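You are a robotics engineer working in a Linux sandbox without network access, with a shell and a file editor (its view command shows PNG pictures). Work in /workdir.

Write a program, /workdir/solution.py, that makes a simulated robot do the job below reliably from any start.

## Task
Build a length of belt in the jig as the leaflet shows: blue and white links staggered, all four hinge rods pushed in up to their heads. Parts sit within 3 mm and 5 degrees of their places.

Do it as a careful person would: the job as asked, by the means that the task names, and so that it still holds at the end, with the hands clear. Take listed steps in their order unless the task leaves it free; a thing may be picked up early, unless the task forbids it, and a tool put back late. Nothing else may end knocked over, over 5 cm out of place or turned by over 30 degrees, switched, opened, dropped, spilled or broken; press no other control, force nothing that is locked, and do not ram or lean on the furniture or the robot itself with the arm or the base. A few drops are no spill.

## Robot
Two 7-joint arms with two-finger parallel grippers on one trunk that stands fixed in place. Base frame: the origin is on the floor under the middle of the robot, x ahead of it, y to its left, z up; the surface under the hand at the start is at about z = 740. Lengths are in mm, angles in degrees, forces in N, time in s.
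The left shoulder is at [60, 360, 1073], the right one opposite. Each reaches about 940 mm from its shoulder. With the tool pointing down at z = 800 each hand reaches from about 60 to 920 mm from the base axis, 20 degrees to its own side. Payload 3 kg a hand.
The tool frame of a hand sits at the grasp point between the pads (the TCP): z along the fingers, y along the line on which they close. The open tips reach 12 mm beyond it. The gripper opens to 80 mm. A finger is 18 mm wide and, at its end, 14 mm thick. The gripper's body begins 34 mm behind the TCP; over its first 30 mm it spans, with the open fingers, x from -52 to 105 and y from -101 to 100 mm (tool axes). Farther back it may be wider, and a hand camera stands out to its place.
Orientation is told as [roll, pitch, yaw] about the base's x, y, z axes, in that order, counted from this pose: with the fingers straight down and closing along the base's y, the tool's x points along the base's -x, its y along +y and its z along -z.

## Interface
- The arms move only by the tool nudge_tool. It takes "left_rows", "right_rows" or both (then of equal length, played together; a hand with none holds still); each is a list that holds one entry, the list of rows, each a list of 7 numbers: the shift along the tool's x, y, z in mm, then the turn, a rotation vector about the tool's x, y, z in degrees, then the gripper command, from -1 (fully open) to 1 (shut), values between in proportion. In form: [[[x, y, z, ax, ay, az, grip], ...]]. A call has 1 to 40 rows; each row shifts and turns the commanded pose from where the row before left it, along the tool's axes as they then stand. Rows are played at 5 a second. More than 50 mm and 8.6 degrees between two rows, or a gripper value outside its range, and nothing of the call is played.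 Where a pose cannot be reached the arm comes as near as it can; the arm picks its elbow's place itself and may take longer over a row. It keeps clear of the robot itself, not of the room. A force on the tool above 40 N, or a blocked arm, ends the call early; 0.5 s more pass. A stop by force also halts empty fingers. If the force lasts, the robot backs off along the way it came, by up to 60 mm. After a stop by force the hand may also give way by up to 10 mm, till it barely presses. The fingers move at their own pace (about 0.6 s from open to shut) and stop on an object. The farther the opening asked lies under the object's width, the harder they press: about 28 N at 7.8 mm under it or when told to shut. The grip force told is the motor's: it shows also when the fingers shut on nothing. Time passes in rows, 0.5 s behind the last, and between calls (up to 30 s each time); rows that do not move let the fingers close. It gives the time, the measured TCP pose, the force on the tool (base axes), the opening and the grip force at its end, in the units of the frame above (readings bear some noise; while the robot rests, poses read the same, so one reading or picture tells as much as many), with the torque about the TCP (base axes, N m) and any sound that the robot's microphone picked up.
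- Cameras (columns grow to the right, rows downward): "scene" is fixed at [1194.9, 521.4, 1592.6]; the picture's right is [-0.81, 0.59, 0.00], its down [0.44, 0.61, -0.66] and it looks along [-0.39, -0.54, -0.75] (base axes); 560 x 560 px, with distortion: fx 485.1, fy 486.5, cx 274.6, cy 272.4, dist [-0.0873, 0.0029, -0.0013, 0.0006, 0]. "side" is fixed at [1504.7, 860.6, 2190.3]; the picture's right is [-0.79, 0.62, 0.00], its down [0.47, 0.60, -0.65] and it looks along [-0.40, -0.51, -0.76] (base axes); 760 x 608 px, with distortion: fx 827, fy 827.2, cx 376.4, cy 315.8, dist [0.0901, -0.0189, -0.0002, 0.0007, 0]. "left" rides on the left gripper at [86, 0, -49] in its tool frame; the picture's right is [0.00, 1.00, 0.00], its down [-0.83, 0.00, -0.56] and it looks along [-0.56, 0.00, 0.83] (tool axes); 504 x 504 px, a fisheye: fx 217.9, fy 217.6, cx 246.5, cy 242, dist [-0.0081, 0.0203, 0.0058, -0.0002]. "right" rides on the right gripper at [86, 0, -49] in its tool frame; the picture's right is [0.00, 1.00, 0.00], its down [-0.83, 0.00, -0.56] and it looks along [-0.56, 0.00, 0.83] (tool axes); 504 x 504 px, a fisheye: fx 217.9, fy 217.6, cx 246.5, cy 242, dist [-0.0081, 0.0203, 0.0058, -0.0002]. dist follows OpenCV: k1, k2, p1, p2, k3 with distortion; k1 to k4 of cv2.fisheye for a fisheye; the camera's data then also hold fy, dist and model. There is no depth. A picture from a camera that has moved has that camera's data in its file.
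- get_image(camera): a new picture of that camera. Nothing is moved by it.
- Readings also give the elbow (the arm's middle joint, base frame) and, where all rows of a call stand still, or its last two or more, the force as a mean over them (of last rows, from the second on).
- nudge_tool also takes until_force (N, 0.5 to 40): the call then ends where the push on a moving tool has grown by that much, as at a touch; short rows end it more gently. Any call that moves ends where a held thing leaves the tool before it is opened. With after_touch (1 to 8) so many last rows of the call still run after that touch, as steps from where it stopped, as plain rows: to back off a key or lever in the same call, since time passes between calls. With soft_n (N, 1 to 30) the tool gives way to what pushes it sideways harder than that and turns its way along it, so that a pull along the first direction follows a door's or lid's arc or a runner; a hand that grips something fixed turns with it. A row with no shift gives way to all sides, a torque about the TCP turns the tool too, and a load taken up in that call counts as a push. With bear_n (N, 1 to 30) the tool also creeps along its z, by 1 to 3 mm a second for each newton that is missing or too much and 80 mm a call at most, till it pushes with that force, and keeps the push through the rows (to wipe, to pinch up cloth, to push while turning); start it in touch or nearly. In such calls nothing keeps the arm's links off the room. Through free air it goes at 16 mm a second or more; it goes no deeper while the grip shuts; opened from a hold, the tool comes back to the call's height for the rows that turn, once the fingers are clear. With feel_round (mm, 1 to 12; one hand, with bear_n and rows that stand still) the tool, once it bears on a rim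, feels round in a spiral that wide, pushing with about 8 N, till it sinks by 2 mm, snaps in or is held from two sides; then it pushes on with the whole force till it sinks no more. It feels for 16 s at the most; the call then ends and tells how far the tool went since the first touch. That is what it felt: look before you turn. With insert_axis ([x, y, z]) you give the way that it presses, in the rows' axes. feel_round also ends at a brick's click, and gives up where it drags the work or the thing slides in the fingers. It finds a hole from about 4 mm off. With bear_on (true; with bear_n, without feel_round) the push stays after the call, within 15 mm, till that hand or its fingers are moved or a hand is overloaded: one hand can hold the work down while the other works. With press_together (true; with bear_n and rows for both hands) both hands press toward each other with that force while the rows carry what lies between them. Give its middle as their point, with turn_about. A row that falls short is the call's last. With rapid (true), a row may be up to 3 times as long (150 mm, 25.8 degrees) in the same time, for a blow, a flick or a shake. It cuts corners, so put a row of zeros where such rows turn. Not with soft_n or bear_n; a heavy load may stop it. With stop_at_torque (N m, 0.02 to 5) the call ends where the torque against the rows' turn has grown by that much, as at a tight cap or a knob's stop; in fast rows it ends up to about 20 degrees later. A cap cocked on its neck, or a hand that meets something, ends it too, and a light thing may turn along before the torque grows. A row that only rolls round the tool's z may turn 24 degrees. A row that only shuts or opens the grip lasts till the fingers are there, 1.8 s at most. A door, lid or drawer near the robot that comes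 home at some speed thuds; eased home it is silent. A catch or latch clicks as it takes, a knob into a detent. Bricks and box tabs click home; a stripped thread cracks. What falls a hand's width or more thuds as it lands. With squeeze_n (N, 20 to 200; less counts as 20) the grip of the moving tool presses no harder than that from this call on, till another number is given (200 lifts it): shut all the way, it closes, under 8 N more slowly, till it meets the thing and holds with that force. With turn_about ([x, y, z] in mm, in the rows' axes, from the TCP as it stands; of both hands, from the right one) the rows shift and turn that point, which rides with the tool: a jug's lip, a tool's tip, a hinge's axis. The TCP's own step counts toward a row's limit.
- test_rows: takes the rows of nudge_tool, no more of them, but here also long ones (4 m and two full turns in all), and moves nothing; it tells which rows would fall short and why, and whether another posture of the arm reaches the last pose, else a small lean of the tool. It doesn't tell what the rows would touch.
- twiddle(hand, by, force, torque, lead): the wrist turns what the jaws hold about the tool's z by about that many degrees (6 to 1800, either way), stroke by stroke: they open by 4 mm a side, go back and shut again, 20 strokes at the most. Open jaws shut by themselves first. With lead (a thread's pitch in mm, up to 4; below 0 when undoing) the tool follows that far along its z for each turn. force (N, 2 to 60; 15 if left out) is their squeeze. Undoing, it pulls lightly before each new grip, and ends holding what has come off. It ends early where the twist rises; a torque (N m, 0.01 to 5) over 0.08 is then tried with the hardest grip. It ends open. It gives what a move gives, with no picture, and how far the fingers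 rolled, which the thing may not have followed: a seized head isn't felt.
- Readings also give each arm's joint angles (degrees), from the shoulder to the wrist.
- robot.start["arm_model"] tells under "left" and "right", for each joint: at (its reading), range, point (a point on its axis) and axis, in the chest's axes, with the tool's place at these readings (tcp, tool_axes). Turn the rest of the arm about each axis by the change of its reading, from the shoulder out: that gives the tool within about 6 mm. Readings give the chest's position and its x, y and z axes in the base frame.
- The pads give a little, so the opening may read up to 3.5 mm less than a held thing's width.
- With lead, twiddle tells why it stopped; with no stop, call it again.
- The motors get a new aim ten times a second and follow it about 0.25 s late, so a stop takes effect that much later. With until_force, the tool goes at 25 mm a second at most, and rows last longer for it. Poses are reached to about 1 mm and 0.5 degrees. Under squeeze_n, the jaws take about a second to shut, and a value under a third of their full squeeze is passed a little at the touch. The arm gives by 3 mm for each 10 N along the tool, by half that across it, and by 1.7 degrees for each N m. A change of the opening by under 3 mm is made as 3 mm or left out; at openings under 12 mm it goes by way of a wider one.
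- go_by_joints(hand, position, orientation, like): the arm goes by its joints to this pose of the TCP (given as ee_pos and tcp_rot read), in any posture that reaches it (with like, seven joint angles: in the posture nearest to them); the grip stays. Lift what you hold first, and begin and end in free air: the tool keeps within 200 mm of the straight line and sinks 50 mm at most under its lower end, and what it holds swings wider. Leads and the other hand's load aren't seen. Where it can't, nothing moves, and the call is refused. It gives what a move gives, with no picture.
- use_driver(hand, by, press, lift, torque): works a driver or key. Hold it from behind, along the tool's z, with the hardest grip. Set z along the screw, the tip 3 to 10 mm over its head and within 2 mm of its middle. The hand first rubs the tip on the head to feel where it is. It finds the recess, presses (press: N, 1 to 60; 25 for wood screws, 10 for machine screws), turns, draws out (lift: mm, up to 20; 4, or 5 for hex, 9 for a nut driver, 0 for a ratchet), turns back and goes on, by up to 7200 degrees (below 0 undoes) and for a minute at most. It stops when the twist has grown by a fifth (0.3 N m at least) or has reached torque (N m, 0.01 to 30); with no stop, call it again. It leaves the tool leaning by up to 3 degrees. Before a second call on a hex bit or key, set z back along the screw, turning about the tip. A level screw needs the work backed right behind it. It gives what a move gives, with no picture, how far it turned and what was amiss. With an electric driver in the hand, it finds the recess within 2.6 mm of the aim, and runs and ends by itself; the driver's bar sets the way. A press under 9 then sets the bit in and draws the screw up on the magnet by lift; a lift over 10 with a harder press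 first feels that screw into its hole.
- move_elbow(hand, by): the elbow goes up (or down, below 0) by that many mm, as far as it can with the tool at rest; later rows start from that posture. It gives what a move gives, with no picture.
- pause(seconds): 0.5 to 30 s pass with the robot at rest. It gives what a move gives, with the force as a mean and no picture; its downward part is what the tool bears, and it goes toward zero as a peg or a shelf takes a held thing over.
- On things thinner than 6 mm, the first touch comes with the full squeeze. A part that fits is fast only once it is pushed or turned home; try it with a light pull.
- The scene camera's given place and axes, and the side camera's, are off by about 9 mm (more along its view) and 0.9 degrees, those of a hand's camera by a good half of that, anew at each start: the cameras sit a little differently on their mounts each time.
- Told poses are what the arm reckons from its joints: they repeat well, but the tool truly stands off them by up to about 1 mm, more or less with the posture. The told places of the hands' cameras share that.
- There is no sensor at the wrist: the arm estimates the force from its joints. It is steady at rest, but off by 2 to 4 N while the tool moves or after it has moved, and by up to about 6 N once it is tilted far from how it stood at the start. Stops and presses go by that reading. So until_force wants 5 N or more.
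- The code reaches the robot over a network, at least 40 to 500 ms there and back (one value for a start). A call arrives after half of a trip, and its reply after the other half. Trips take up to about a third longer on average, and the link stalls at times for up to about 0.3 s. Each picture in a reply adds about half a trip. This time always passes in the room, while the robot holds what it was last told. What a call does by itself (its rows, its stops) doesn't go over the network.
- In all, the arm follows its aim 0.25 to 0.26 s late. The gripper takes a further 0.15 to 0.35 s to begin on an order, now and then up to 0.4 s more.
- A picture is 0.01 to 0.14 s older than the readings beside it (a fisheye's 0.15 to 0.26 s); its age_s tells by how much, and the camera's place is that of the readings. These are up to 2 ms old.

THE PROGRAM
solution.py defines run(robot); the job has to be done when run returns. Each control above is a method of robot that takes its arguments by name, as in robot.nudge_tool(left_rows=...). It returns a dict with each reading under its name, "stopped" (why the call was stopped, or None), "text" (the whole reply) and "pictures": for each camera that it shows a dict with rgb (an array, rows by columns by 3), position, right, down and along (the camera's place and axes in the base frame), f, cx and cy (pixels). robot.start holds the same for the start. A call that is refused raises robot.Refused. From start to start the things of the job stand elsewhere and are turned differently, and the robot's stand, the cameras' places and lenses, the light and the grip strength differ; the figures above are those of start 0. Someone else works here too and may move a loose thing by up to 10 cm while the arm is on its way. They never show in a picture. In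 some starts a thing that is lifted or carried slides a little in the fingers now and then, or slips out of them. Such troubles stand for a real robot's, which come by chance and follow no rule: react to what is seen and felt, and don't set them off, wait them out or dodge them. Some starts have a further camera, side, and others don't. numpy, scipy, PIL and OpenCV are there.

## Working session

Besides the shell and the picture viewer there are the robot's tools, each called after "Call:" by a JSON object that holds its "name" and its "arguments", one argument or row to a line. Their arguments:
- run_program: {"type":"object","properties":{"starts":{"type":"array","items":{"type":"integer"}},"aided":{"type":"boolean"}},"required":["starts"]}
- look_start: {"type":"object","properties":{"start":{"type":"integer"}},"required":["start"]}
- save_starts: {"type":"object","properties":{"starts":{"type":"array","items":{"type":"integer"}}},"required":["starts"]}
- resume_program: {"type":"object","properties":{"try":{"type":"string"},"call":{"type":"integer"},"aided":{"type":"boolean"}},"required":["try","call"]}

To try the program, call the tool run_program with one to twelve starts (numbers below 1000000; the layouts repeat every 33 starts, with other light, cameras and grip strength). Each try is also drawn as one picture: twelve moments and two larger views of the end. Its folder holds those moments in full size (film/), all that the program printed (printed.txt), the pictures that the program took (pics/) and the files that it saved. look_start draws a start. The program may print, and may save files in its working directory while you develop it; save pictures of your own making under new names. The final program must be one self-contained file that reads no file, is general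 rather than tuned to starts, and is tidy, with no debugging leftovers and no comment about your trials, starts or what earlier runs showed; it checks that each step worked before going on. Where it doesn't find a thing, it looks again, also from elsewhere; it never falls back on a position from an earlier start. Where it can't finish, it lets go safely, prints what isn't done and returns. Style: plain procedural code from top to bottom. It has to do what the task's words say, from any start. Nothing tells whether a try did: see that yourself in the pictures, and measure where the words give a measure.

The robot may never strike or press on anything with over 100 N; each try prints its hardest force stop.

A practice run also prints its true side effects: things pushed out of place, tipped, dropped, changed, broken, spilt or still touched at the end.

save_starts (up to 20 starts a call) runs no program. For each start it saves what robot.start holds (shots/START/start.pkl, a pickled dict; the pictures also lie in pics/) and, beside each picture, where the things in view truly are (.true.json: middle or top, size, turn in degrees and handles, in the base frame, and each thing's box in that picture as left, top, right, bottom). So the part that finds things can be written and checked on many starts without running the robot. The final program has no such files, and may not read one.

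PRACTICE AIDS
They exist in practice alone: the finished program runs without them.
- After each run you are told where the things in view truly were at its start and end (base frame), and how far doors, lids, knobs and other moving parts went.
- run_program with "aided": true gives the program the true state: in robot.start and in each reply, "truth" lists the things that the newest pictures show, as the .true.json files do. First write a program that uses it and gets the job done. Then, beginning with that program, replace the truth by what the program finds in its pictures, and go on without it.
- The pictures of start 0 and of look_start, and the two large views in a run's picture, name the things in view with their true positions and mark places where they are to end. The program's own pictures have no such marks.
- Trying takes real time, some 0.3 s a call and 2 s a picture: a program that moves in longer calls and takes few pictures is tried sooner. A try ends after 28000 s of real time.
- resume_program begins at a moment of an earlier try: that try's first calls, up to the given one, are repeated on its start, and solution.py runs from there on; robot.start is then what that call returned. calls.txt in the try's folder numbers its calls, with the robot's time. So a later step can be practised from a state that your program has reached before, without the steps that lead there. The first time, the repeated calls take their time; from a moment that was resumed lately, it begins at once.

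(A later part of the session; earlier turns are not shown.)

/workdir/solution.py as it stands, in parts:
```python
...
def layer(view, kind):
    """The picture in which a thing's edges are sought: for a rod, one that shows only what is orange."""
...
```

View /workdir/runs/023_start205/film.png

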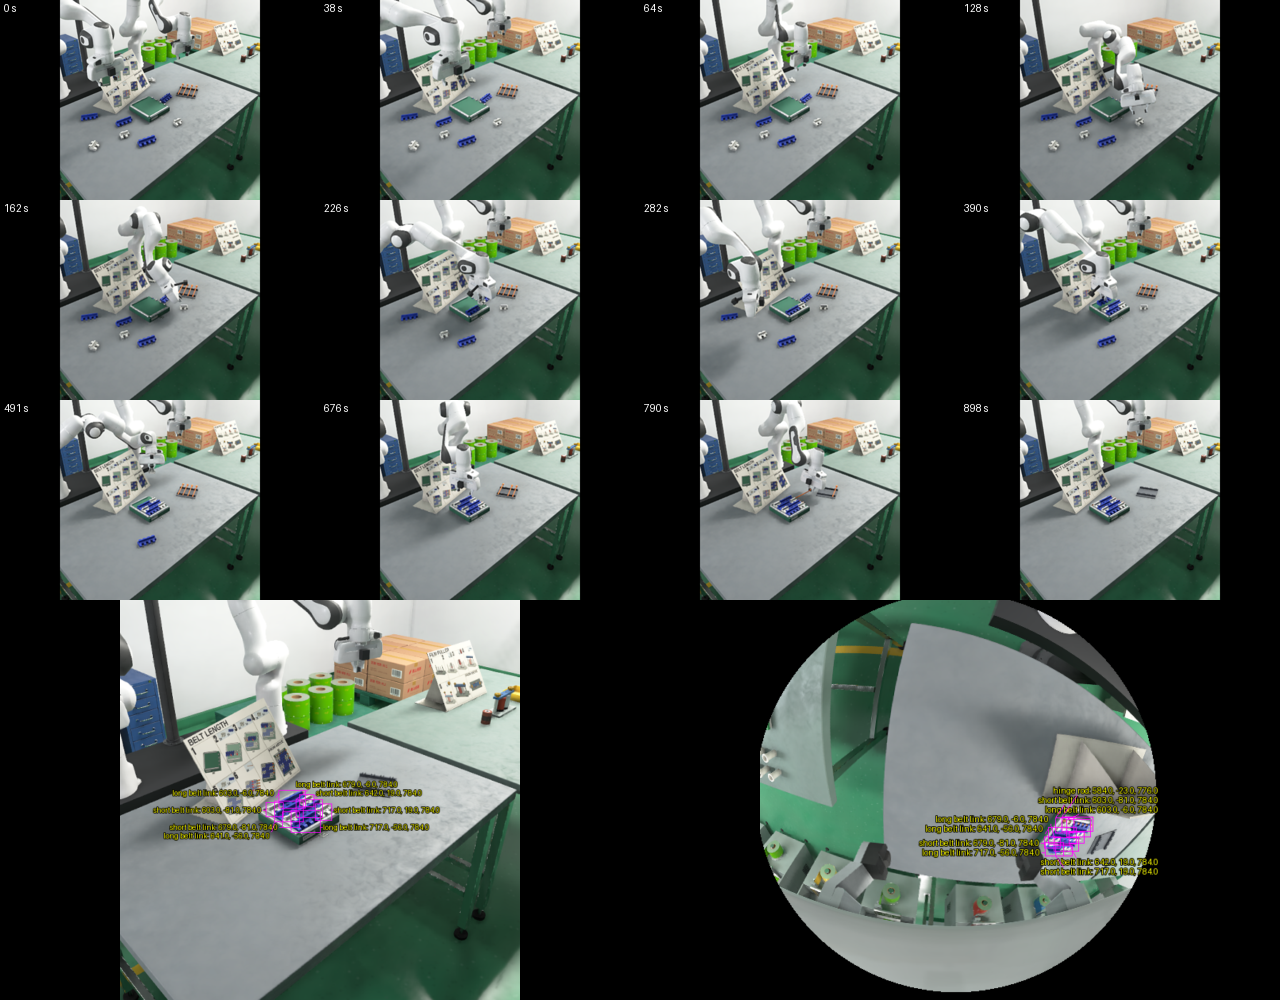

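```bash
cd /workdir; python3 - <<'E'
import cv2, numpy as np
def sheet(d,names,out):
    t=[]
    for n in names:
        i=cv2.resize(cv2.imread(d+n+'.png'),(400,400)); cv2.putText(i,n,(5,20),0,0.7,(0,255,255),2); t.append(i)
    cv2.imwrite(out,np.vstack([np.hstack(t[k:k+4]) for k in range(0,len(t),4)]))
sheet('runs/023_start193/pics/',['284_left','288_left','298_left','303_left','453_right','461_right','465_right','479_right'],'dev/s193.png')
sheet('runs/023_start205/pics/',['069_left','081_left','086_left','099_left','154_right','179_right','191_right','196_right'],'dev/s205.png')
E
python3 - <<'E'
import re
for s in ('193','205'):
    L=open(f'/workdir/runs/023_start{s}/calls.txt').read().split('\n')
    k=[i for i,l in enumerate(L) if 'get_image' in l]
    import glob
    pics=sorted(p.split('/')[-1][:-4] for p in glob.glob(f'/workdir/runs/023_start{s}/pics/*.png') if not p.split('/')[-1].startswith('000'))
    want={'193':('284_left','453_right'),'205':('069_left','179_right')}[s]
    for w in want:
        i=k[pics.index(w)]
        print(s,w,' | '.join(x.replace('nudge_tool','n').replace('go_by_joints','J').replace('get_image','IMG') for x in L[i:i+26]))
E
```

```text
193 284_left 249 358.7 s IMG | 250 360.4 s n | 251 363.7 s J | 252 364.8 s n | 253 364.9 s IMG | 254 366.8 s n | 255 369.7 s J | 256 370.9 s n | 257 370.9 s IMG | 258 372.8 s n | 259 376.6 s J | 260 378.7 s J | 261 379.8 s n | 262 379.9 s IMG | 263 411.3 s n | 264 412.4 s J | 265 413.6 s n | 266 413.6 s IMG | 267 415.2 s n | 268 417.4 s n | 269 419.3 s n | 270 420.5 s n | 271 423.7 s J | 272 424.9 s J | 273 425.8 s J | 274 427.0 s n
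193 453_right 409 616.9 s IMG | 410 618.4 s n | 411 620.5 s n | 412 622.3 s n | 413 623.3 s n | 414 625.5 s J | 415 627.5 s n | 416 627.5 s IMG | 417 628.4 s n | 418 629.9 s J | 419 631.0 s n | 420 631.1 s IMG | 421 632.5 s n | 422 634.2 s n | 423 635.8 s n | 424 637.6 s n | 425 639.2 s n | 426 642.0 s J | 427 643.0 s J | 428 644.2 s n | 429 644.2 s IMG | 430 646.2 s n | 431 649.0 s J | 432 650.0 s J | 433 651.2 s n | 434 651.2 s IMG
205 069_left 56 111.4 s IMG | 57 113.2 s n | 58 115.4 s n | 59 117.8 s n | 60 119.7 s n | 61 121.6 s n | 62 126.6 s n | 63 128.2 s J | 64 129.4 s n | 65 129.7 s IMG | 66 135.1 s n | 67 136.6 s J | 68 137.9 s n | 69 138.1 s IMG | 70 139.9 s n | 71 141.0 s n | 72 142.1 s n | 73 144.4 s n | 74 146.7 s n | 75 148.1 s n | 76 150.3 s J | 77 151.8 s J | 78 153.1 s J | 79 154.3 s n | 80 154.5 s IMG | 81 156.3 s n
205 179_right 151 258.2 s IMG | 152 260.0 s n | 153 262.3 s n | 154 264.2 s n | 155 265.6 s n | 156 267.1 s n | 157 271.2 s n | 158 273.0 s n | 159 275.0 s n | 160 276.4 s J | 161 277.7 s n | 162 277.9 s IMG | 163 281.9 s n | 164 283.6 s J | 165 284.9 s n | 166 285.1 s IMG | 167 286.8 s n | 168 289.1 s n | 169 291.0 s n | 170 292.4 s n | 171 293.7 s J | 172 294.8 s J | 173 296.1 s n | 174 296.3 s IMG | 175 297.4 s n | 176 299.0 s n
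```

View /workdir/dev/s193.png

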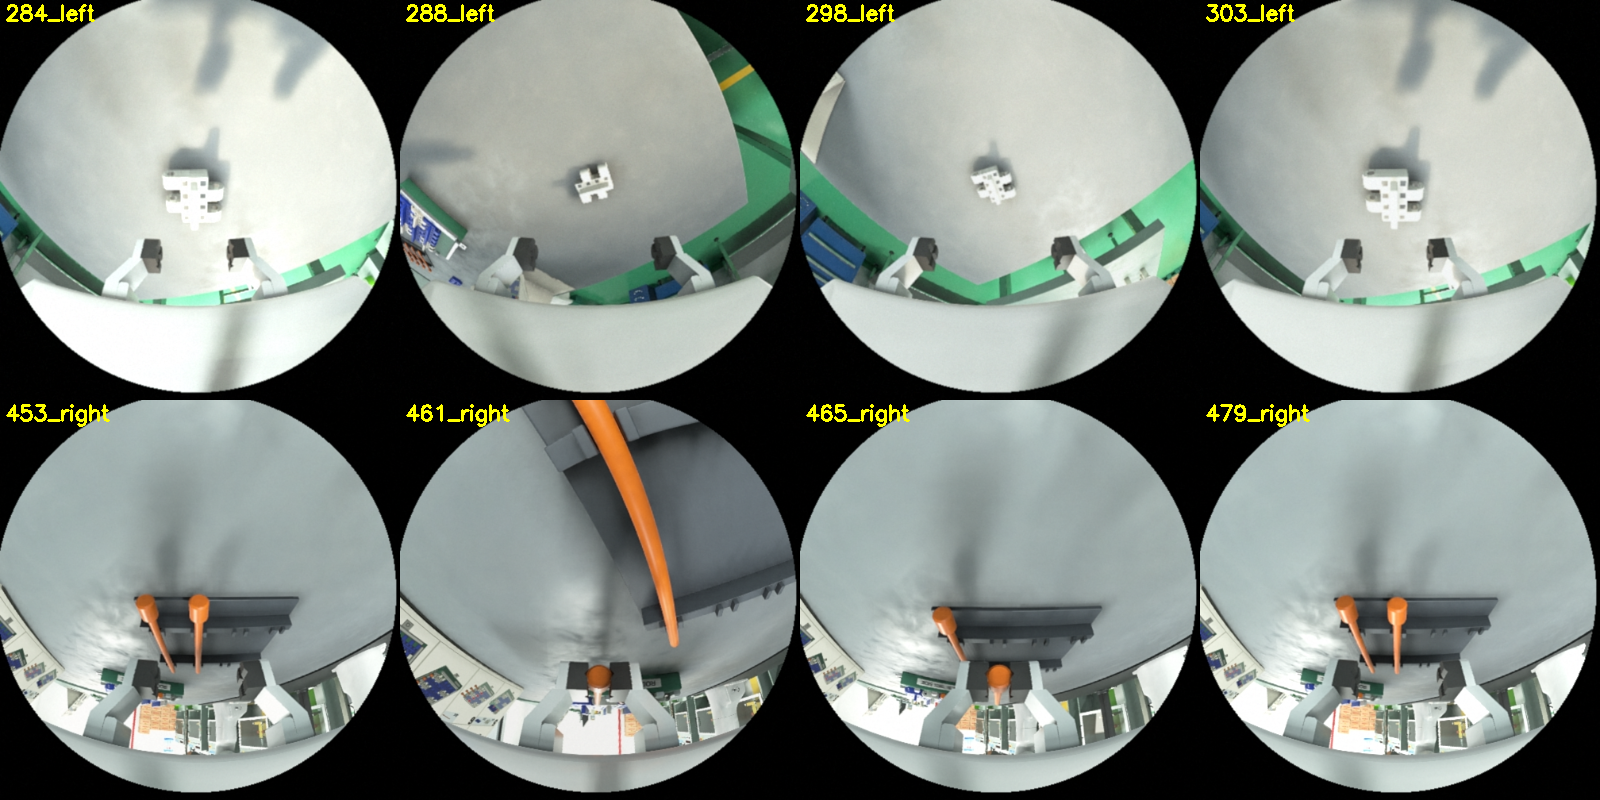

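View /workdir/dev/s205.png

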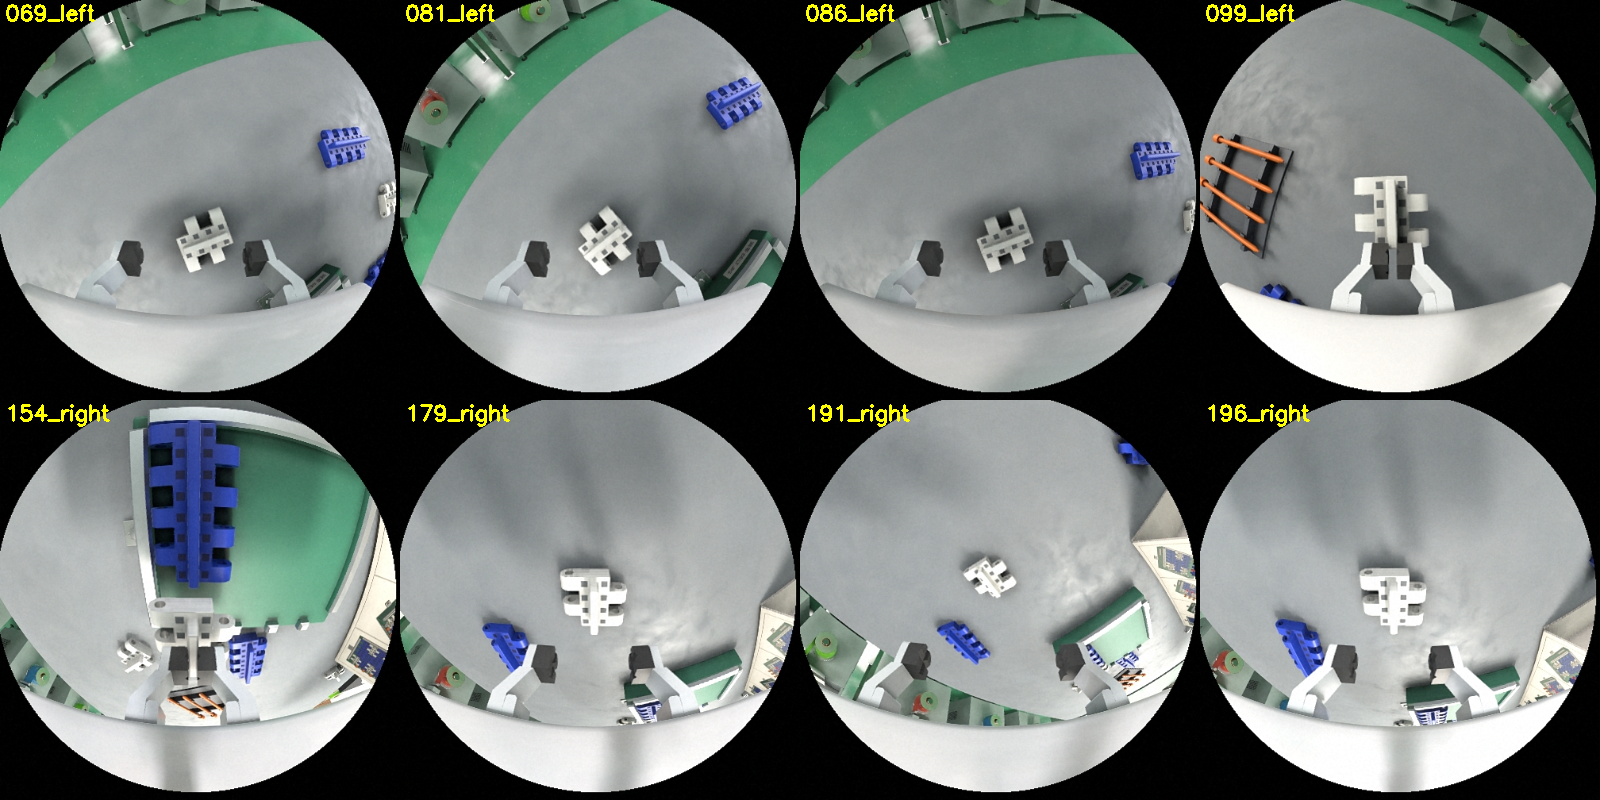

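```bash
cd /workdir; cat dev/p9_debug.py | head -120; cat dev/off.py; cat dev/build.py; sed -n 192,350p solution.py; sed -n 447,503p solution.py; sed -n 1060,1140p solution.py
```

```text
import pickle, time, traceback
KEPT = []
T0 = time.time()
LOG = open("log.txt", "w") if __name__ != "offline" else None
CALLS = []
FALLEN = []


class Spy:
    def __init__(self, robot):
        self.inner, self.start, self.Refused = robot, robot.start, robot.Refused

    def __getattr__(self, name):
        def call(**arguments):
            reply = getattr(self.inner, name)(**arguments)
            CALLS.append((name, arguments, {k: v for k, v in reply.items() if k != "pictures"}))
            for text in reply["text"].split("\n"):
                if any(word in text for word in ("leant", "thud", "blocked", "left the", "sound", "click", "knock")):
                    print(f"{reply['clock']:.0f}s call {len(CALLS)} NOTE", text[:200], file=LOG, flush=True)
            return reply
        return call


def log(cell, hand, *items):
    def show(v):
        if isinstance(v, (float, np.floating)): return f"{v:.2f}"
        if isinstance(v, np.ndarray): return "[" + " ".join(f"{x:.1f}" for x in v.ravel()) + "]"
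        return str(v)
    print(f"{cell.reading['clock']:.0f}s c{len(CALLS)} #{len(KEPT)} {hand[:1]}", *map(show, items), file=LOG, flush=True)


def keep(cell, view):
    view["number"] = len(KEPT)
    KEPT.append(dict({k: v for k, v in view.items() if k not in ("image", "fields")}, marks=[], laid=list(cell.laid), jig=cell.jig, leaflet=cell.leaflet, clock=cell.reading["clock"]))


def mark(cell, view, kind, pose):
    KEPT[view["number"]]["marks"].append((kind, pose))


inner_run = run


def run(robot):
    try:
        inner_run(Spy(robot))
    finally:
        print("real time", round(time.time() - T0), "cpu", round(time.process_time()))
        pickle.dump(FALLEN, open("fallen.pkl", "wb"))
        pickle.dump(KEPT, open("views.pkl", "wb"))
        pickle.dump(({k: v for k, v in robot.start.items() if k != "pictures"}, CALLS), open("calls.pkl", "wb"))
import sys,pickle,json,glob,time
from p1_vision import *
from mont import mont
def toolpose(r,h):
    M=np.eye(4); M[:3,:3]=Rotation.from_euler('xyz',r[h+'_tcp_rot'],degrees=True).as_matrix()@np.diag([-1.,1,-1]); M[:3,3]=r[h+'_ee_pos']; return M
def mkview(p,r,h):
    E=np.eye(4); E[:3,:3]=Rotation.from_matrix(np.array([p['right'],p['down'],p['along']]).T).as_matrix(); E[:3,3]=p['position']
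    return dict(p,image=p['rgb'].astype(np.float32),eye=E,tool=toolpose(r,h),gripper=gripper_planes(r[h+'_opening']),fields={},hand=h)
def startviews(s):
    d=pickle.load(open(f'/workdir/shots/{s}/start.pkl','rb')); return [mkview(d['pictures'][h],d,h) for h in HANDS]
def truth(s):
    th={}
    for f in glob.glob(f'/workdir/shots/{s}/pics/*.true.json'):
        for t in json.load(open(f))['things']: th[(t['name'],tuple(t['centre']))]=t
    return list(th.values())
def draw(view,things,sc=2,others=()):
    img=cv2.resize(np.clip(view['image'],0,255).astype(np.uint8),None,fx=sc,fy=sc,interpolation=cv2.INTER_CUBIC)
    for kind,pose in things:
        i=visible_edges(view,kind,pose,others); uv=(pixels(view,place(inv(view['eye'])@pose,SHAPES[kind]['points'][i]))+.5)*sc-.5
        for u in uv: cv2.circle(img,(int(round(u[0]*16)),int(round(u[1]*16))),12,(255,0,0),-1,cv2.LINE_AA,4)
    return img[::-1,::-1,::-1].copy()
import sys
final=len(sys.argv)>1 and sys.argv[1]=='final'
s=''.join(open(f'/workdir/dev/{p}.py').read() for p in ['p1_vision','p2_arm','p3_robot','p4_task'])
if final: s=''.join(l for l in s.splitlines(True) if not l.rstrip().endswith('#DBG'))
else: s+=open('/workdir/dev/p9_debug.py').read()
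if len(sys.argv)>1 and not final: s+=open(f'/workdir/dev/{sys.argv[1]}.py').read()
compile(s,'solution.py','exec'); open('/workdir/solution.py','w').write(s); print(len(s.splitlines()),'lines')
# ---------------------------------------------------------------- pictures

def pixels(view, points):
    """Where points, given in the camera's frame, show in a fisheye picture."""
    radius = np.hypot(points[..., 0], points[..., 1]) + 1e-9
    angle = np.arctan2(radius, points[..., 2])
    scale = angle * np.polyval([*view["dist"][3::-1], 1], angle * angle) / radius
    return np.stack([view["f"] * scale * points[..., 0] + view["cx"],
                     view["fy"] * scale * points[..., 1] + view["cy"]], -1)


def in_picture(view, spots):
    rows, columns = view["image"].shape[:2]
    return ((np.hypot(spots[..., 0] - view["cx"], spots[..., 1] - view["cy"]) < 0.48 * columns)
            & (spots.min(-1) > 4) & (spots.max(-1) < rows - 5))


def sample(image, spots, how=cv2.INTER_LINEAR):
    spots = spots.astype(np.float32)
    return cv2.remap(image, spots[..., 0], spots[..., 1], how)


def layer(view, kind):
    """The picture in which a thing's edges are sought: for a rod, one that shows only what is orange."""
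    if kind != "rod":
        return view["image"]
    if "orange" not in view:
        red, green, _ = view["image"].transpose(2, 0, 1)
        balance = np.median((red / (green + 1))[green > 50])
        view["orange"] = np.dstack([np.maximum(red - balance * green, 0)] * 3).astype(np.float32)
    return view["orange"]


def hidden(planes, points, eye, grow=0.0):
    """Which of the points the solids hide from the eye."""
    start = heights(planes, points) - grow
    slope = heights(planes, eye) - grow - start
    cross = -start / np.where(abs(slope) < 1e-9, 1e-9, slope)
    enter = np.maximum(np.where(slope < 0, cross, 0).max(-1), 0)
    leave = np.minimum(np.where(slope >= 0, cross, 1).min(-1), 1)
    return (leave > enter).any(-1)


def in_sight(view, points, others=()):
    """Which points are in the picture, and hidden neither by the gripper nor by the other things."""
    seen = in_picture(view, pixels(view, place(inv(view["eye"]), points)))
    screens = [(view["gripper"], view["tool"])] + [(SHAPES[kind]["planes"], pose) for kind, pose in others]
    for planes, pose in screens:
        back = inv(pose)
        seen[seen] = ~hidden(planes, place(back, points[seen]), place(back, view["eye"][:3, 3]), 0.3)
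    return seen


def visible_edges(view, kind, pose, others=()):
    shape = SHAPES[kind]
    eye = place(inv(pose), view["eye"][:3, 3])
    sight = unit(eye - shape["points"])
    a, b = (sight * shape["n1"]).sum(1), (sight * shape["n2"]).sum(1)
    index = np.flatnonzero(np.where(shape["sharp"], np.maximum(a, b) > 0.05, a * b < 0))
    index = index[~hidden(shape["planes"], shape["points"][index], eye, -0.15)]
    return index[in_sight(view, place(pose, shape["points"][index]), others)]


def edges_in_picture(view, kind, pose, index):
    """Edge samples: their places in the camera's frame, pixels, normals and foreshortening."""
    relative = inv(view["eye"]) @ pose
    points = place(relative, SHAPES[kind]["points"][index])
    spots = pixels(view, points)
    tangents = pixels(view, points + 0.1 * SHAPES[kind]["along"][index] @ relative[:3, :3].T) - spots
    stretch = norm(tangents, axis=1) * norm(points, axis=1) / (0.1 * view["f"])
    return points, spots, unit(tangents)[:, ::-1] * (1, -1), stretch


def match_edges(view, kind, pose, index, reach):
    """Looks up to reach pixels across each edge sample for the edge in the picture.

    Gives the offsets, their weights, and their gradients for a small move of the thing in its own frame.
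    """
    points, spots, normals, stretch = edges_in_picture(view, kind, pose, index)
    steps = np.arange(-reach - 1, reach + 1.01, 0.5)
    across = spots[:, None] + steps[:, None] * normals[:, None]
    tangents = (normals[:, ::-1] * (1, -1))[:, None]
    profile = sum(sample(layer(view, kind), across + k * tangents, cv2.INTER_CUBIC) for k in (-1, 0, 1)) / 3
    change = profile[:, 2:] - profile[:, :-2]
    strength = norm(change, axis=2) * (SHAPES[kind]["shade"][index, None] * change.sum(2) >= 0)
    inner, steps = strength[:, 1:-1], steps[2:-2]
    peaks = (inner >= strength[:, :-2]) & (inner > strength[:, 2:])
    merit = peaks * np.minimum(inner, 40 + 0.2 * inner) * np.exp(-0.5 * (steps / (0.6 * reach)) ** 2)
    best, each = merit.argmax(1), np.arange(len(index))
    a, b, c = (strength[each, best + k] for k in range(3))
    offsets = steps[best] + 0.5 * np.clip(0.5 * (a - c) / np.minimum(a - 2 * b + c, -1e-6), -1, 1)
    weights = np.clip((b - 4) / 14, 0, 1) * (merit.max(1) > 0) * np.minimum(2 * stretch, 1)
    pull = np.stack([((pixels(view, points + 0.01 * axis) - spots) * normals).sum(1) / 0.01 for axis in np.eye(3)], 1)
    own = pull @ (inv(view["eye"]) @ pose)[:3, :3]
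    return offsets, weights, np.hstack([own, np.radians(np.cross(SHAPES[kind]["points"][index], own))])


LEVEL = (5, 5, 0.01, 0.01, 0.01, 5)     # how freely a thing that stands level may move in a fit
LOOSE = (5, 5, 5, 5, 5, 5)
ROLLING = (5, 5, 0.3, 0.01, 0.1, 5)
TUMBLING = (5, 5, 5, 0.01, 5, 5)


def fit(views, kind, pose, freedom=LEVEL, others=(), reaches=(4, 4, 3, 3, 2, 2, 2)):
    """Moves a thing's model onto its edges in the pictures; gives the pose and the share of edges that match."""
    moved, stiffness = np.zeros(6), 0.3 / np.array(freedom, float) ** 2
    for turn, reach in enumerate(reaches):
        if turn % 3 == 0:
            shown = [(view, visible_edges(view, kind, pose, others)) for view in views]
        if sum(len(index) for _, index in shown) < 25:
            return pose, 0.0
        matches = [match_edges(view, kind, pose, index, reach) for view, index in shown if len(index)]
        offsets, weights, slope = map(np.concatenate, zip(*matches))
        for repeat in range(2):
            weighted = slope.T * (weights / (1 + (offsets / (0.25 * reach)) ** 2)) ** 2
            step = np.linalg.solve(weighted @ slope + np.diag(stiffness), weighted @ offsets - stiffness * moved)
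            offsets, moved, pose = offsets - slope @ step, moved + step, pose @ frame(step[:3], step[3:])
    return pose, float(np.mean((abs(offsets) < 0.6) * np.minimum(2 * weights, 1)))


def edge_field(view, kind, blur):
    """For each pixel, the direction of the edges about it, as a vector at twice their angle."""
    if (kind, blur) not in view["fields"]:
        smooth = cv2.GaussianBlur(layer(view, kind), (0, 0), 0.7)
        gx, gy = (cv2.Sobel(smooth, cv2.CV_32F, k, 1 - k, scale=1 / 8) for k in (1, 0))
        xx, xy, yy = (gx * gx).sum(2), (gx * gy).sum(2), (gy * gy).sum(2)
        field = np.dstack([xx - yy, 2 * xy]) / (xx + yy + 60)[..., None]
        view["fields"][kind, blur] = cv2.GaussianBlur(field, (0, 0), blur)
    return view["fields"][kind, blur]


def search(views, kind, poses, radius, step, blur=1.0, others=(), ground=None):
    """Tries the poses, each shifted over a grid, level or along the ground; gives each one's best, best first."""
    ticks = step * np.arange(-round(radius / step), round(radius / step) + 1)
    shifts = np.array([(x, y, 0.0) for x in ticks for y in ticks])
    found = []
    for pose in poses:
        if ground is not None:
            feet = place(pose, FEET[kind]) + (shifts * (1, 1, 0))[:, None]
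            shifts[:, 2] = (sample(ground, on_map(feet), cv2.INTER_NEAREST) - feet[..., 2]).max(1)
        total, count = np.zeros(len(shifts)), 10
        for view in views:
            index = visible_edges(view, kind, pose, others)
            index = index[::1 + len(index) // 250]
            if len(index):
                points, _, normals, _ = edges_in_picture(view, kind, pose, index)
                doubled = np.stack([normals[:, 0] ** 2 - normals[:, 1] ** 2, 2 * normals.prod(1)], 1)
                spots = pixels(view, (points + (shifts @ view["eye"][:3, :3])[:, None]).astype(np.float32))
                total += (sample(edge_field(view, kind, blur), spots) * doubled).sum((1, 2))
                count += len(index)
        found.append((total.max() / count, frame(shifts[total.argmax()]) @ pose))
    return sorted(found, key=lambda entry: -entry[0])


# ---------------------------------------------------------------- the bench from above

MAP_STEP = 2.0
MAP = np.stack(np.meshgrid(np.arange(200, 1060, MAP_STEP), np.arange(-720, 720, MAP_STEP), indexing="ij"), -1)



def lying_rod(head, direction, height):
    """A rod that lies level on the rest, or else with its head and its tip on the bench."""
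    pose = flat(*head, TABLE + height, np.degrees(np.arctan2(direction[1], direction[0])))
    return pose if height == ROD_REST else pose @ frame(turn=(0, -1.1, 0))


def orange_at(view, pose, strips):
    """How orange the picture is at each point of these strips, which are given in the frame of this pose."""
    return sample(layer(view, "rod"), pixels(view, place(inv(view["eye"]) @ pose, strips)))[..., 0]


def orange_across(view, point, direction):
    """How much orange the picture shows across a rod: twice as much at its head as at its tip."""
    strips = [[(x, y, 0) for y in range(-14, 15)] for x in range(-4, 5)]
    return orange_at(view, lying_rod(point, direction, ROD_REST), strips).sum()


def shaft_seen(view, rod, poses):
    """For each of these poses in a rod's frame, how surely a shaft shows there, from -1 to 1."""
    orange = orange_at(view, rod, [place(pose, [(0, y, 3) for y in range(-4, 5)]) for pose in poses])
    return np.minimum(orange.max(1) / SHAFT_ORANGE, 2) - 1


def tipped_as_seen(view, rod):
    """The pose of a rod that is seen from behind its head, tipped so that it ends where its shaft is seen to end."""
    tips = np.array([frame(turn=(0, angle, 0)) for angle in np.arange(-15, 10, 0.1)])
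    tip = tips[np.cumsum(shaft_seen(view, rod, tips @ flat(-150, 0, 0))).argmax()]
    return rod @ tip if tilt_of(tip) > 1.05 and in_sight(view, place(rod @ tip, [(-150, 0, 8)])).all() else rod


def find_rods(view, others):
    """The rods on the rest or on the bench, each with the quality of its fit."""
    found, eye = [], view["eye"][:3, 3]
    for points in patches(tinted(*from_above(view, TABLE + ROD_REST, others), "rod"), 500, 3500):
        middle = points.mean(0)
        direction = np.linalg.svd(points - middle, full_matrices=False)[2][0]
        if 125 < np.ptp(points @ direction) < 190:
            ends = [(middle + (((points - middle) @ way).max() - 13) * way, way) for way in (direction, -direction)]
            end, direction = max(ends, key=lambda entry: orange_across(view, *entry))
            fits = []
            for height, likelihood in ((ROD_REST, 1), (6, 0.85)):
                head = eye[:2] + (end - eye[:2]) * (eye[2] - TABLE - height) / (eye[2] - TABLE - ROD_REST)
                pose, quality = best_fit([view], "rod", [lying_rod(head, direction, height)], 12, others, ROLLING)
                fits.append((pose, likelihood * quality))
            found.append(max(fits, key=lambda entry: entry[1]))
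    return [(pose, quality) for pose, quality in found
            if quality > 0.45 and in_sight(view, place(pose, [(12, 0, 0), (-ROD_TIP - 4, 0, 0)]), others).all()]


def slid_along(views, rod):
    """A shaft looks alike all along: moves a rod along its line, either way round, to where its ends match too."""
    poses = [rod @ flat(x - ROD_TIP / 2, 0, 0, yaw) @ flat(ROD_TIP / 2, 0, 0)
             for x in range(-90, 91, 3) for yaw in (0, 180)]
    return best_fit(views, "rod", poses, 0, (), TUMBLING, 2)[0]



def view_of(cell, hand, picture):
    tool = measured(cell, hand)
    return dict(picture, image=picture["rgb"].astype(np.float32), hand=hand, tool=tool, eye=tool @ cell.mount[hand],
                gripper=gripper_planes(cell.reading[hand + "_opening"]), fields={})


def look(cell, hand):
    view = view_of(cell, hand, cell.robot.get_image(camera=hand)["pictures"][hand])
    return view


def vantage(cell, hand, point, height, twist):
    """A pose within reach from which the hand's camera sees the point from about this height."""
    yaw, towards = heading_of(hand, point) + SIDE[hand] * twist, np.r_[unit((shoulder_of(hand) - point)[:2]), 0]
    choices = list(itertools.product((0, 20, -20, 40, -40), (0, 15), (0, 25, 50, 80, 120, 180), (0, 50, 120, 200)))
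    poses = np.array([tool_at(*(point + back * towards + (0, 0, up)), yaw + turn, pitch)
                      for turn, pitch, back, up in choices]) @ frame((0.65 * height - 86, 0, 49 - height))
    angles, misses = joints_for(hand, poses, 0)
    costs = np.minimum(strain(hand, angles, misses), 500) + misses + abs(np.array(choices)) @ (0.5, 0.5, 0.6, 1)
    costs += 4 * np.maximum(lift_needed(hand, angles, obstacles(cell), [box(-10, 10, -57, 57, 0, 12)]) + 30, 0)
    return poses[costs.argmin()]


def look_at(cell, hand, point, height, twist=-40):
    cell.opening[hand] = 80
    travel(cell, hand, vantage(cell, hand, point, height, twist))
    return look(cell, hand)


def overview(cell, hand, x, y, yaw):
    """A picture from high over the bench, where nothing is in the hand's way."""
    cell.opening[hand] = 80
    travel(cell, hand, tool_at(x, SIDE[hand] * y, TABLE + 325, SIDE[hand] * yaw))
    return look(cell, hand)


def screens(cell, but=None):
    """The fixed things that may hide a part."""
    return [(kind, pose) for kind, pose in fixtures(cell) if kind in SHAPES and (but is None or apart(pose, but) > 10)]


def jig_in(cell, view, others=()):
    """The jig's pose as this picture shows it, if it shows enough of it; else its known pose."""
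    others = screens(cell, cell.jig) + list(others)
    pose, quality = max((fit([view], "jig", raised(cell.jig, height), (2, 2, 1.5, 0.2, 0.2, 0.4), others)
                         for height in (0, -1.5, 1.5)), key=lambda entry: entry[1])
    return pose if quality > 0.4 else cell.jig


def calibrate(cell, views, doubt):
    """Finds how the cameras sit on the hands and where the jig is, from pictures of the jig."""
    sightings, others, freedom = [], [("leaflet", cell.leaflet)], (5, 5, 5, 1, 1, 2)
    for view in views:
        pose, quality = max((best_fit([view], "jig", [raised(cell.jig, height)], 1.5 * doubt, others, freedom)
                             for height in np.linspace(-doubt, doubt, 9)), key=lambda entry: entry[1])
        pose, quality = fit([view], "jig", pose, freedom, others)
        if quality > 0.4 and in_sight(view, place(pose, SHAPES["jig"]["points"]), others).mean() > 0.6:
            sightings.append((view, inv(view["eye"]) @ pose))

    def unpack(values):
        mounts = {hand: cell.told_mount[hand] @ frame(*change)
                  for hand, change in zip(HANDS, values[:12].reshape(2, 2, 3))}
        return mounts, flat(values[12], values[13], TABLE + JIG_HEIGHT, values[14])

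    def errors(values):
        mounts, jig = unpack(values)
        terms = [values[:12] / np.tile((5, 5, 5, 0.5, 0.5, 0.5), 2)]
        for view, seen in sightings:
            miss, far = inv(jig) @ view["tool"] @ mounts[view["hand"]] @ seen, (norm(seen[:3, 3]) / 300) ** 2
            terms += [miss[:3, 3] / (0.4 + 0.5 * far), turn_of(miss) / (0.12 + 0.12 * far)]
        return np.concatenate(terms)

    solution = least_squares(errors, np.r_[np.zeros(12), cell.jig[:2, 3], yaw_of(cell.jig)], loss="soft_l1")
    cell.mount, cell.jig = unpack(solution.x)
    for view in views:
        view["eye"] = view["tool"] @ cell.mount[view["hand"]]


def overlaps(a, b):
```

```bash
cd /workdir; ls runs | tr '\n' ' '; ls runs/022_start133; grep -h "see_in_hand\|in hand" runs/02[0-2]_start*/log.txt | head -20
```

```text
003_start4 004_start4 005_start4 006_start33 006_start34 006_start35 007_start4 008_start6 009_start0 009_start6 010_start36 010_start40 010_start41 010_start49 010_start52 010_start60 010_start67 010_start68 011_start0 012_start69 012_start73 012_start76 012_start81 012_start82 012_start85 012_start93 012_start96 013_start102 013_start104 013_start106 013_start110 013_start112 013_start113 013_start116 013_start119 013_start122 013_start124 013_start126 013_start99 014_start112 015_start112 016_start116 017_start133 017_start134 017_start136 017_start138 017_start140 017_start141 017_start142 017_start144 017_start147 017_start148 017_start149 017_start157 018_start133 018_start138 018_start144 018_start157 019_start133 019_start138 019_start141 019_start157 020_start133 020_start134 020_start138 020_start144 021_start133 021_start138 022_start133 022_start138 022_start157 023_start183 023_start186 023_start187 023_start189 023_start191 023_start193 023_start194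 023_start196 023_start197 023_start200 023_start205 023_start212 024_start196 025_start196 026_start196 027_start196 calls.pkl
calls.txt
fallen.pkl
film
film.png
log.txt
pics
printed.txt
solution.py
views.pkl
120s c67 #12 l in hand white [-7.4 0.4 0.6] [0.6 0.6 -0.0] 0.32 0.69
147s c84 #14 l in hand blue [-0.4 0.2 -0.0] [0.1 -0.2 -0.1] 0.76 0.76
154s c91 #15 l in hand blue [-0.2 0.0 -0.1] [0.0 0.4 0.0] 0.77 0.77
758s c443 #68 r in hand white [-1.2 -0.2 -5.0] [-0.4 0.7 -0.5] 0.38 0.76
766s c452 #69 r in hand white [-0.1 0.1 0.1] [0.1 0.0 0.2] 0.78 0.78
1918s c1104 #172 l in hand white [-0.3 0.1 0.7] [-0.4 -0.7 0.0] 0.81 0.81
1922s c1108 #173 l in hand white [0.0 0.0 -0.2] [0.1 0.3 -0.1] 0.84 0.84
2080s c1219 #190 l in hand blue [-0.3 0.3 -0.6] [0.3 0.0 -0.1] 0.74 0.74
2083s c1223 #191 l in hand blue [-0.2 -0.0 0.0] [-0.0 0.1 -0.0] 0.71 0.71
2113s c1245 #194 l in hand blue [0.4 0.1 -0.5] [-0.2 0.0 -0.1] 0.74 0.74
2122s c1254 #195 l in hand blue [-0.1 0.1 -0.1] [0.2 0.3 0.0] 0.79 0.79
2888s c1698 #262 r in hand white [-0.7 0.1 1.2] [0.1 0.2 0.3] 0.84 0.84
2897s c1707 #263 r in hand white [-0.3 -0.1 -6.3] [0.1 -3.0 -0.3] 0.23 0.85
2903s c1714 #264 r in hand white [-0.0 0.0 -0.0] [-0.0 0.1 0.0] 0.84 0.84
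139s c71 #12 r in hand blue [-0.2 -0.1 -0.2] [0.2 0.2 0.0] 0.82 0.82
151s c80 #13 r in hand blue [-0.0 0.0 -0.0] [0.1 0.0 0.0] 0.80 0.80
1035s c464 #65 r in hand white [0.3 0.0 0.3] [-0.1 -0.4 0.1] 0.86 0.86
1044s c471 #66 r in hand white [-0.0 -0.0 -0.2] [0.1 0.4 -0.0] 0.91 0.91
139s c71 #12 r in hand blue [-0.0 0.0 -0.2] [-0.4 -0.2 -0.1] 0.82 0.82
143s c75 #13 r in hand blue [-0.1 0.0 -0.0] [0.1 0.2 -0.0] 0.84 0.84
```

```bash
cd /workdir; for d in runs/01[0237]_start*; do [ -f $d/log.txt ] && echo $d $(grep "in hand rod" $d/log.txt | awk '{print $NF}' | tr '\n' ' '); done
cat > dev/t_over.py <<'E'
import sys, glob, json, cv2, numpy as np
sys.path.insert(0,'/workdir')
from solution import *
def load(d,n):
    j=json.load(open(f'{d}/pics/{n}.json')); rgb=cv2.imread(f'{d}/pics/{n}.png')[...,::-1]
    return j,rgb
j,rgb=load('/workdir/runs/023_start193','461_right'); print(j)
t=[]
for n in ['388_right','391_right','424_right','428_right','461_right','487_right','492_right','518_right']:
    j,rgb=load('/workdir/runs/023_start193',n)
    v=dict(image=rgb.astype(np.float32))
    c=rgb[300:420,190:310]; o=np.clip(layer(v,'rod')*3,0,255).astype(np.uint8)[300:420,190:310]
    t.append(np.vstack([cv2.resize(x,None,fx=1.7,fy=1.7,interpolation=cv2.INTER_CUBIC) for x in (c[...,::-1],o)]))
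cv2.imwrite('/workdir/dev/s193b.png',np.hstack(t))
E
python3 dev/t_over.py
```

```text
runs/010_start36
runs/010_start40
runs/010_start41
runs/010_start49
runs/010_start52
runs/010_start60
runs/010_start67
runs/010_start68
runs/012_start69 0.67 0.64 0.64
runs/012_start73 0.66 0.65 0.59
runs/012_start76 0.77 0.76
runs/012_start81 0.72 0.73
runs/012_start82 0.72 0.71
runs/012_start85 0.75 0.73
runs/012_start93 0.67 0.70
runs/012_start96 0.72 0.72
runs/013_start102 0.85 0.81 0.82 0.80 0.82 0.79 0.80 0.91 0.91 0.89 0.91
runs/013_start104 0.64 0.71 0.86 0.64 0.63 0.75 0.82 0.66 0.64 0.68 0.67 0.66
runs/013_start106 0.71 0.70 0.72 0.69 0.68 0.71 0.63 0.58 0.64 0.82 0.71
runs/013_start110 0.67 0.66 0.71 0.71 0.69 0.70 0.68 0.71
runs/013_start112
runs/013_start113 0.78 0.81 0.79 0.77 0.78 0.78 0.80 0.78
runs/013_start116 0.80 0.80
runs/013_start119 0.67 0.65 0.72 0.64 0.62 0.60 0.60 0.64 0.69 0.68
runs/013_start122 0.69 0.71 0.67 0.74 0.73 0.72 0.72 0.73
runs/013_start124 0.81 0.82
runs/013_start126 0.53 0.58 0.49 0.51 0.56 0.53 0.55 0.64
runs/013_start99 0.83 0.84 0.85 0.82 0.80 0.80 0.82 0.81
runs/017_start133 0.75 0.72 0.70 0.73 0.76 0.70 0.68 0.71
runs/017_start134 0.74 0.73 0.70 0.67 0.72 0.74 0.75 0.73
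runs/017_start136 0.72 0.74 0.68 0.75 0.70 0.70 0.69 0.69
runs/017_start138 0.56 0.69 0.54 0.52 0.64 0.57 0.63 0.62 0.61
runs/017_start140 0.83 0.79 0.82 0.84 0.81 0.82 0.81 0.84
runs/017_start141 0.46 0.50 0.55 0.47 0.47 0.47 0.49 0.47
runs/017_start142 0.58 0.63 0.66 0.63 0.65 0.62 0.67 0.77
runs/017_start144 0.71 0.72 0.65 0.64 0.70 0.74 0.61 0.54
runs/017_start147 0.74 0.75 0.76 0.68 0.75 0.68 0.74 0.74
runs/017_start148 0.77 0.75 0.72 0.70 0.70 0.73 0.70 0.71
runs/017_start149 0.71 0.71 0.67 0.69 0.59 0.70 0.74 0.73 0.65 0.71
runs/017_start157 0.66 0.67 0.70 0.69 0.69 0.70 0.70 0.74
{'position': [627.7, -372.2, 814.3], 'right': [-1.0, -0.0017, -0.004], 'down': [-0.004, 0.6687, 0.7435], 'along': [0.0015, 0.7436, -0.6687], 'f': 217.9, 'cx': 246.5, 'cy': 242.0, 'fy': 217.6, 'dist': [-0.0081, 0.0203, 0.0058, -0.0002], 'model': 'fisheye', 'age_s': 0.205}
```

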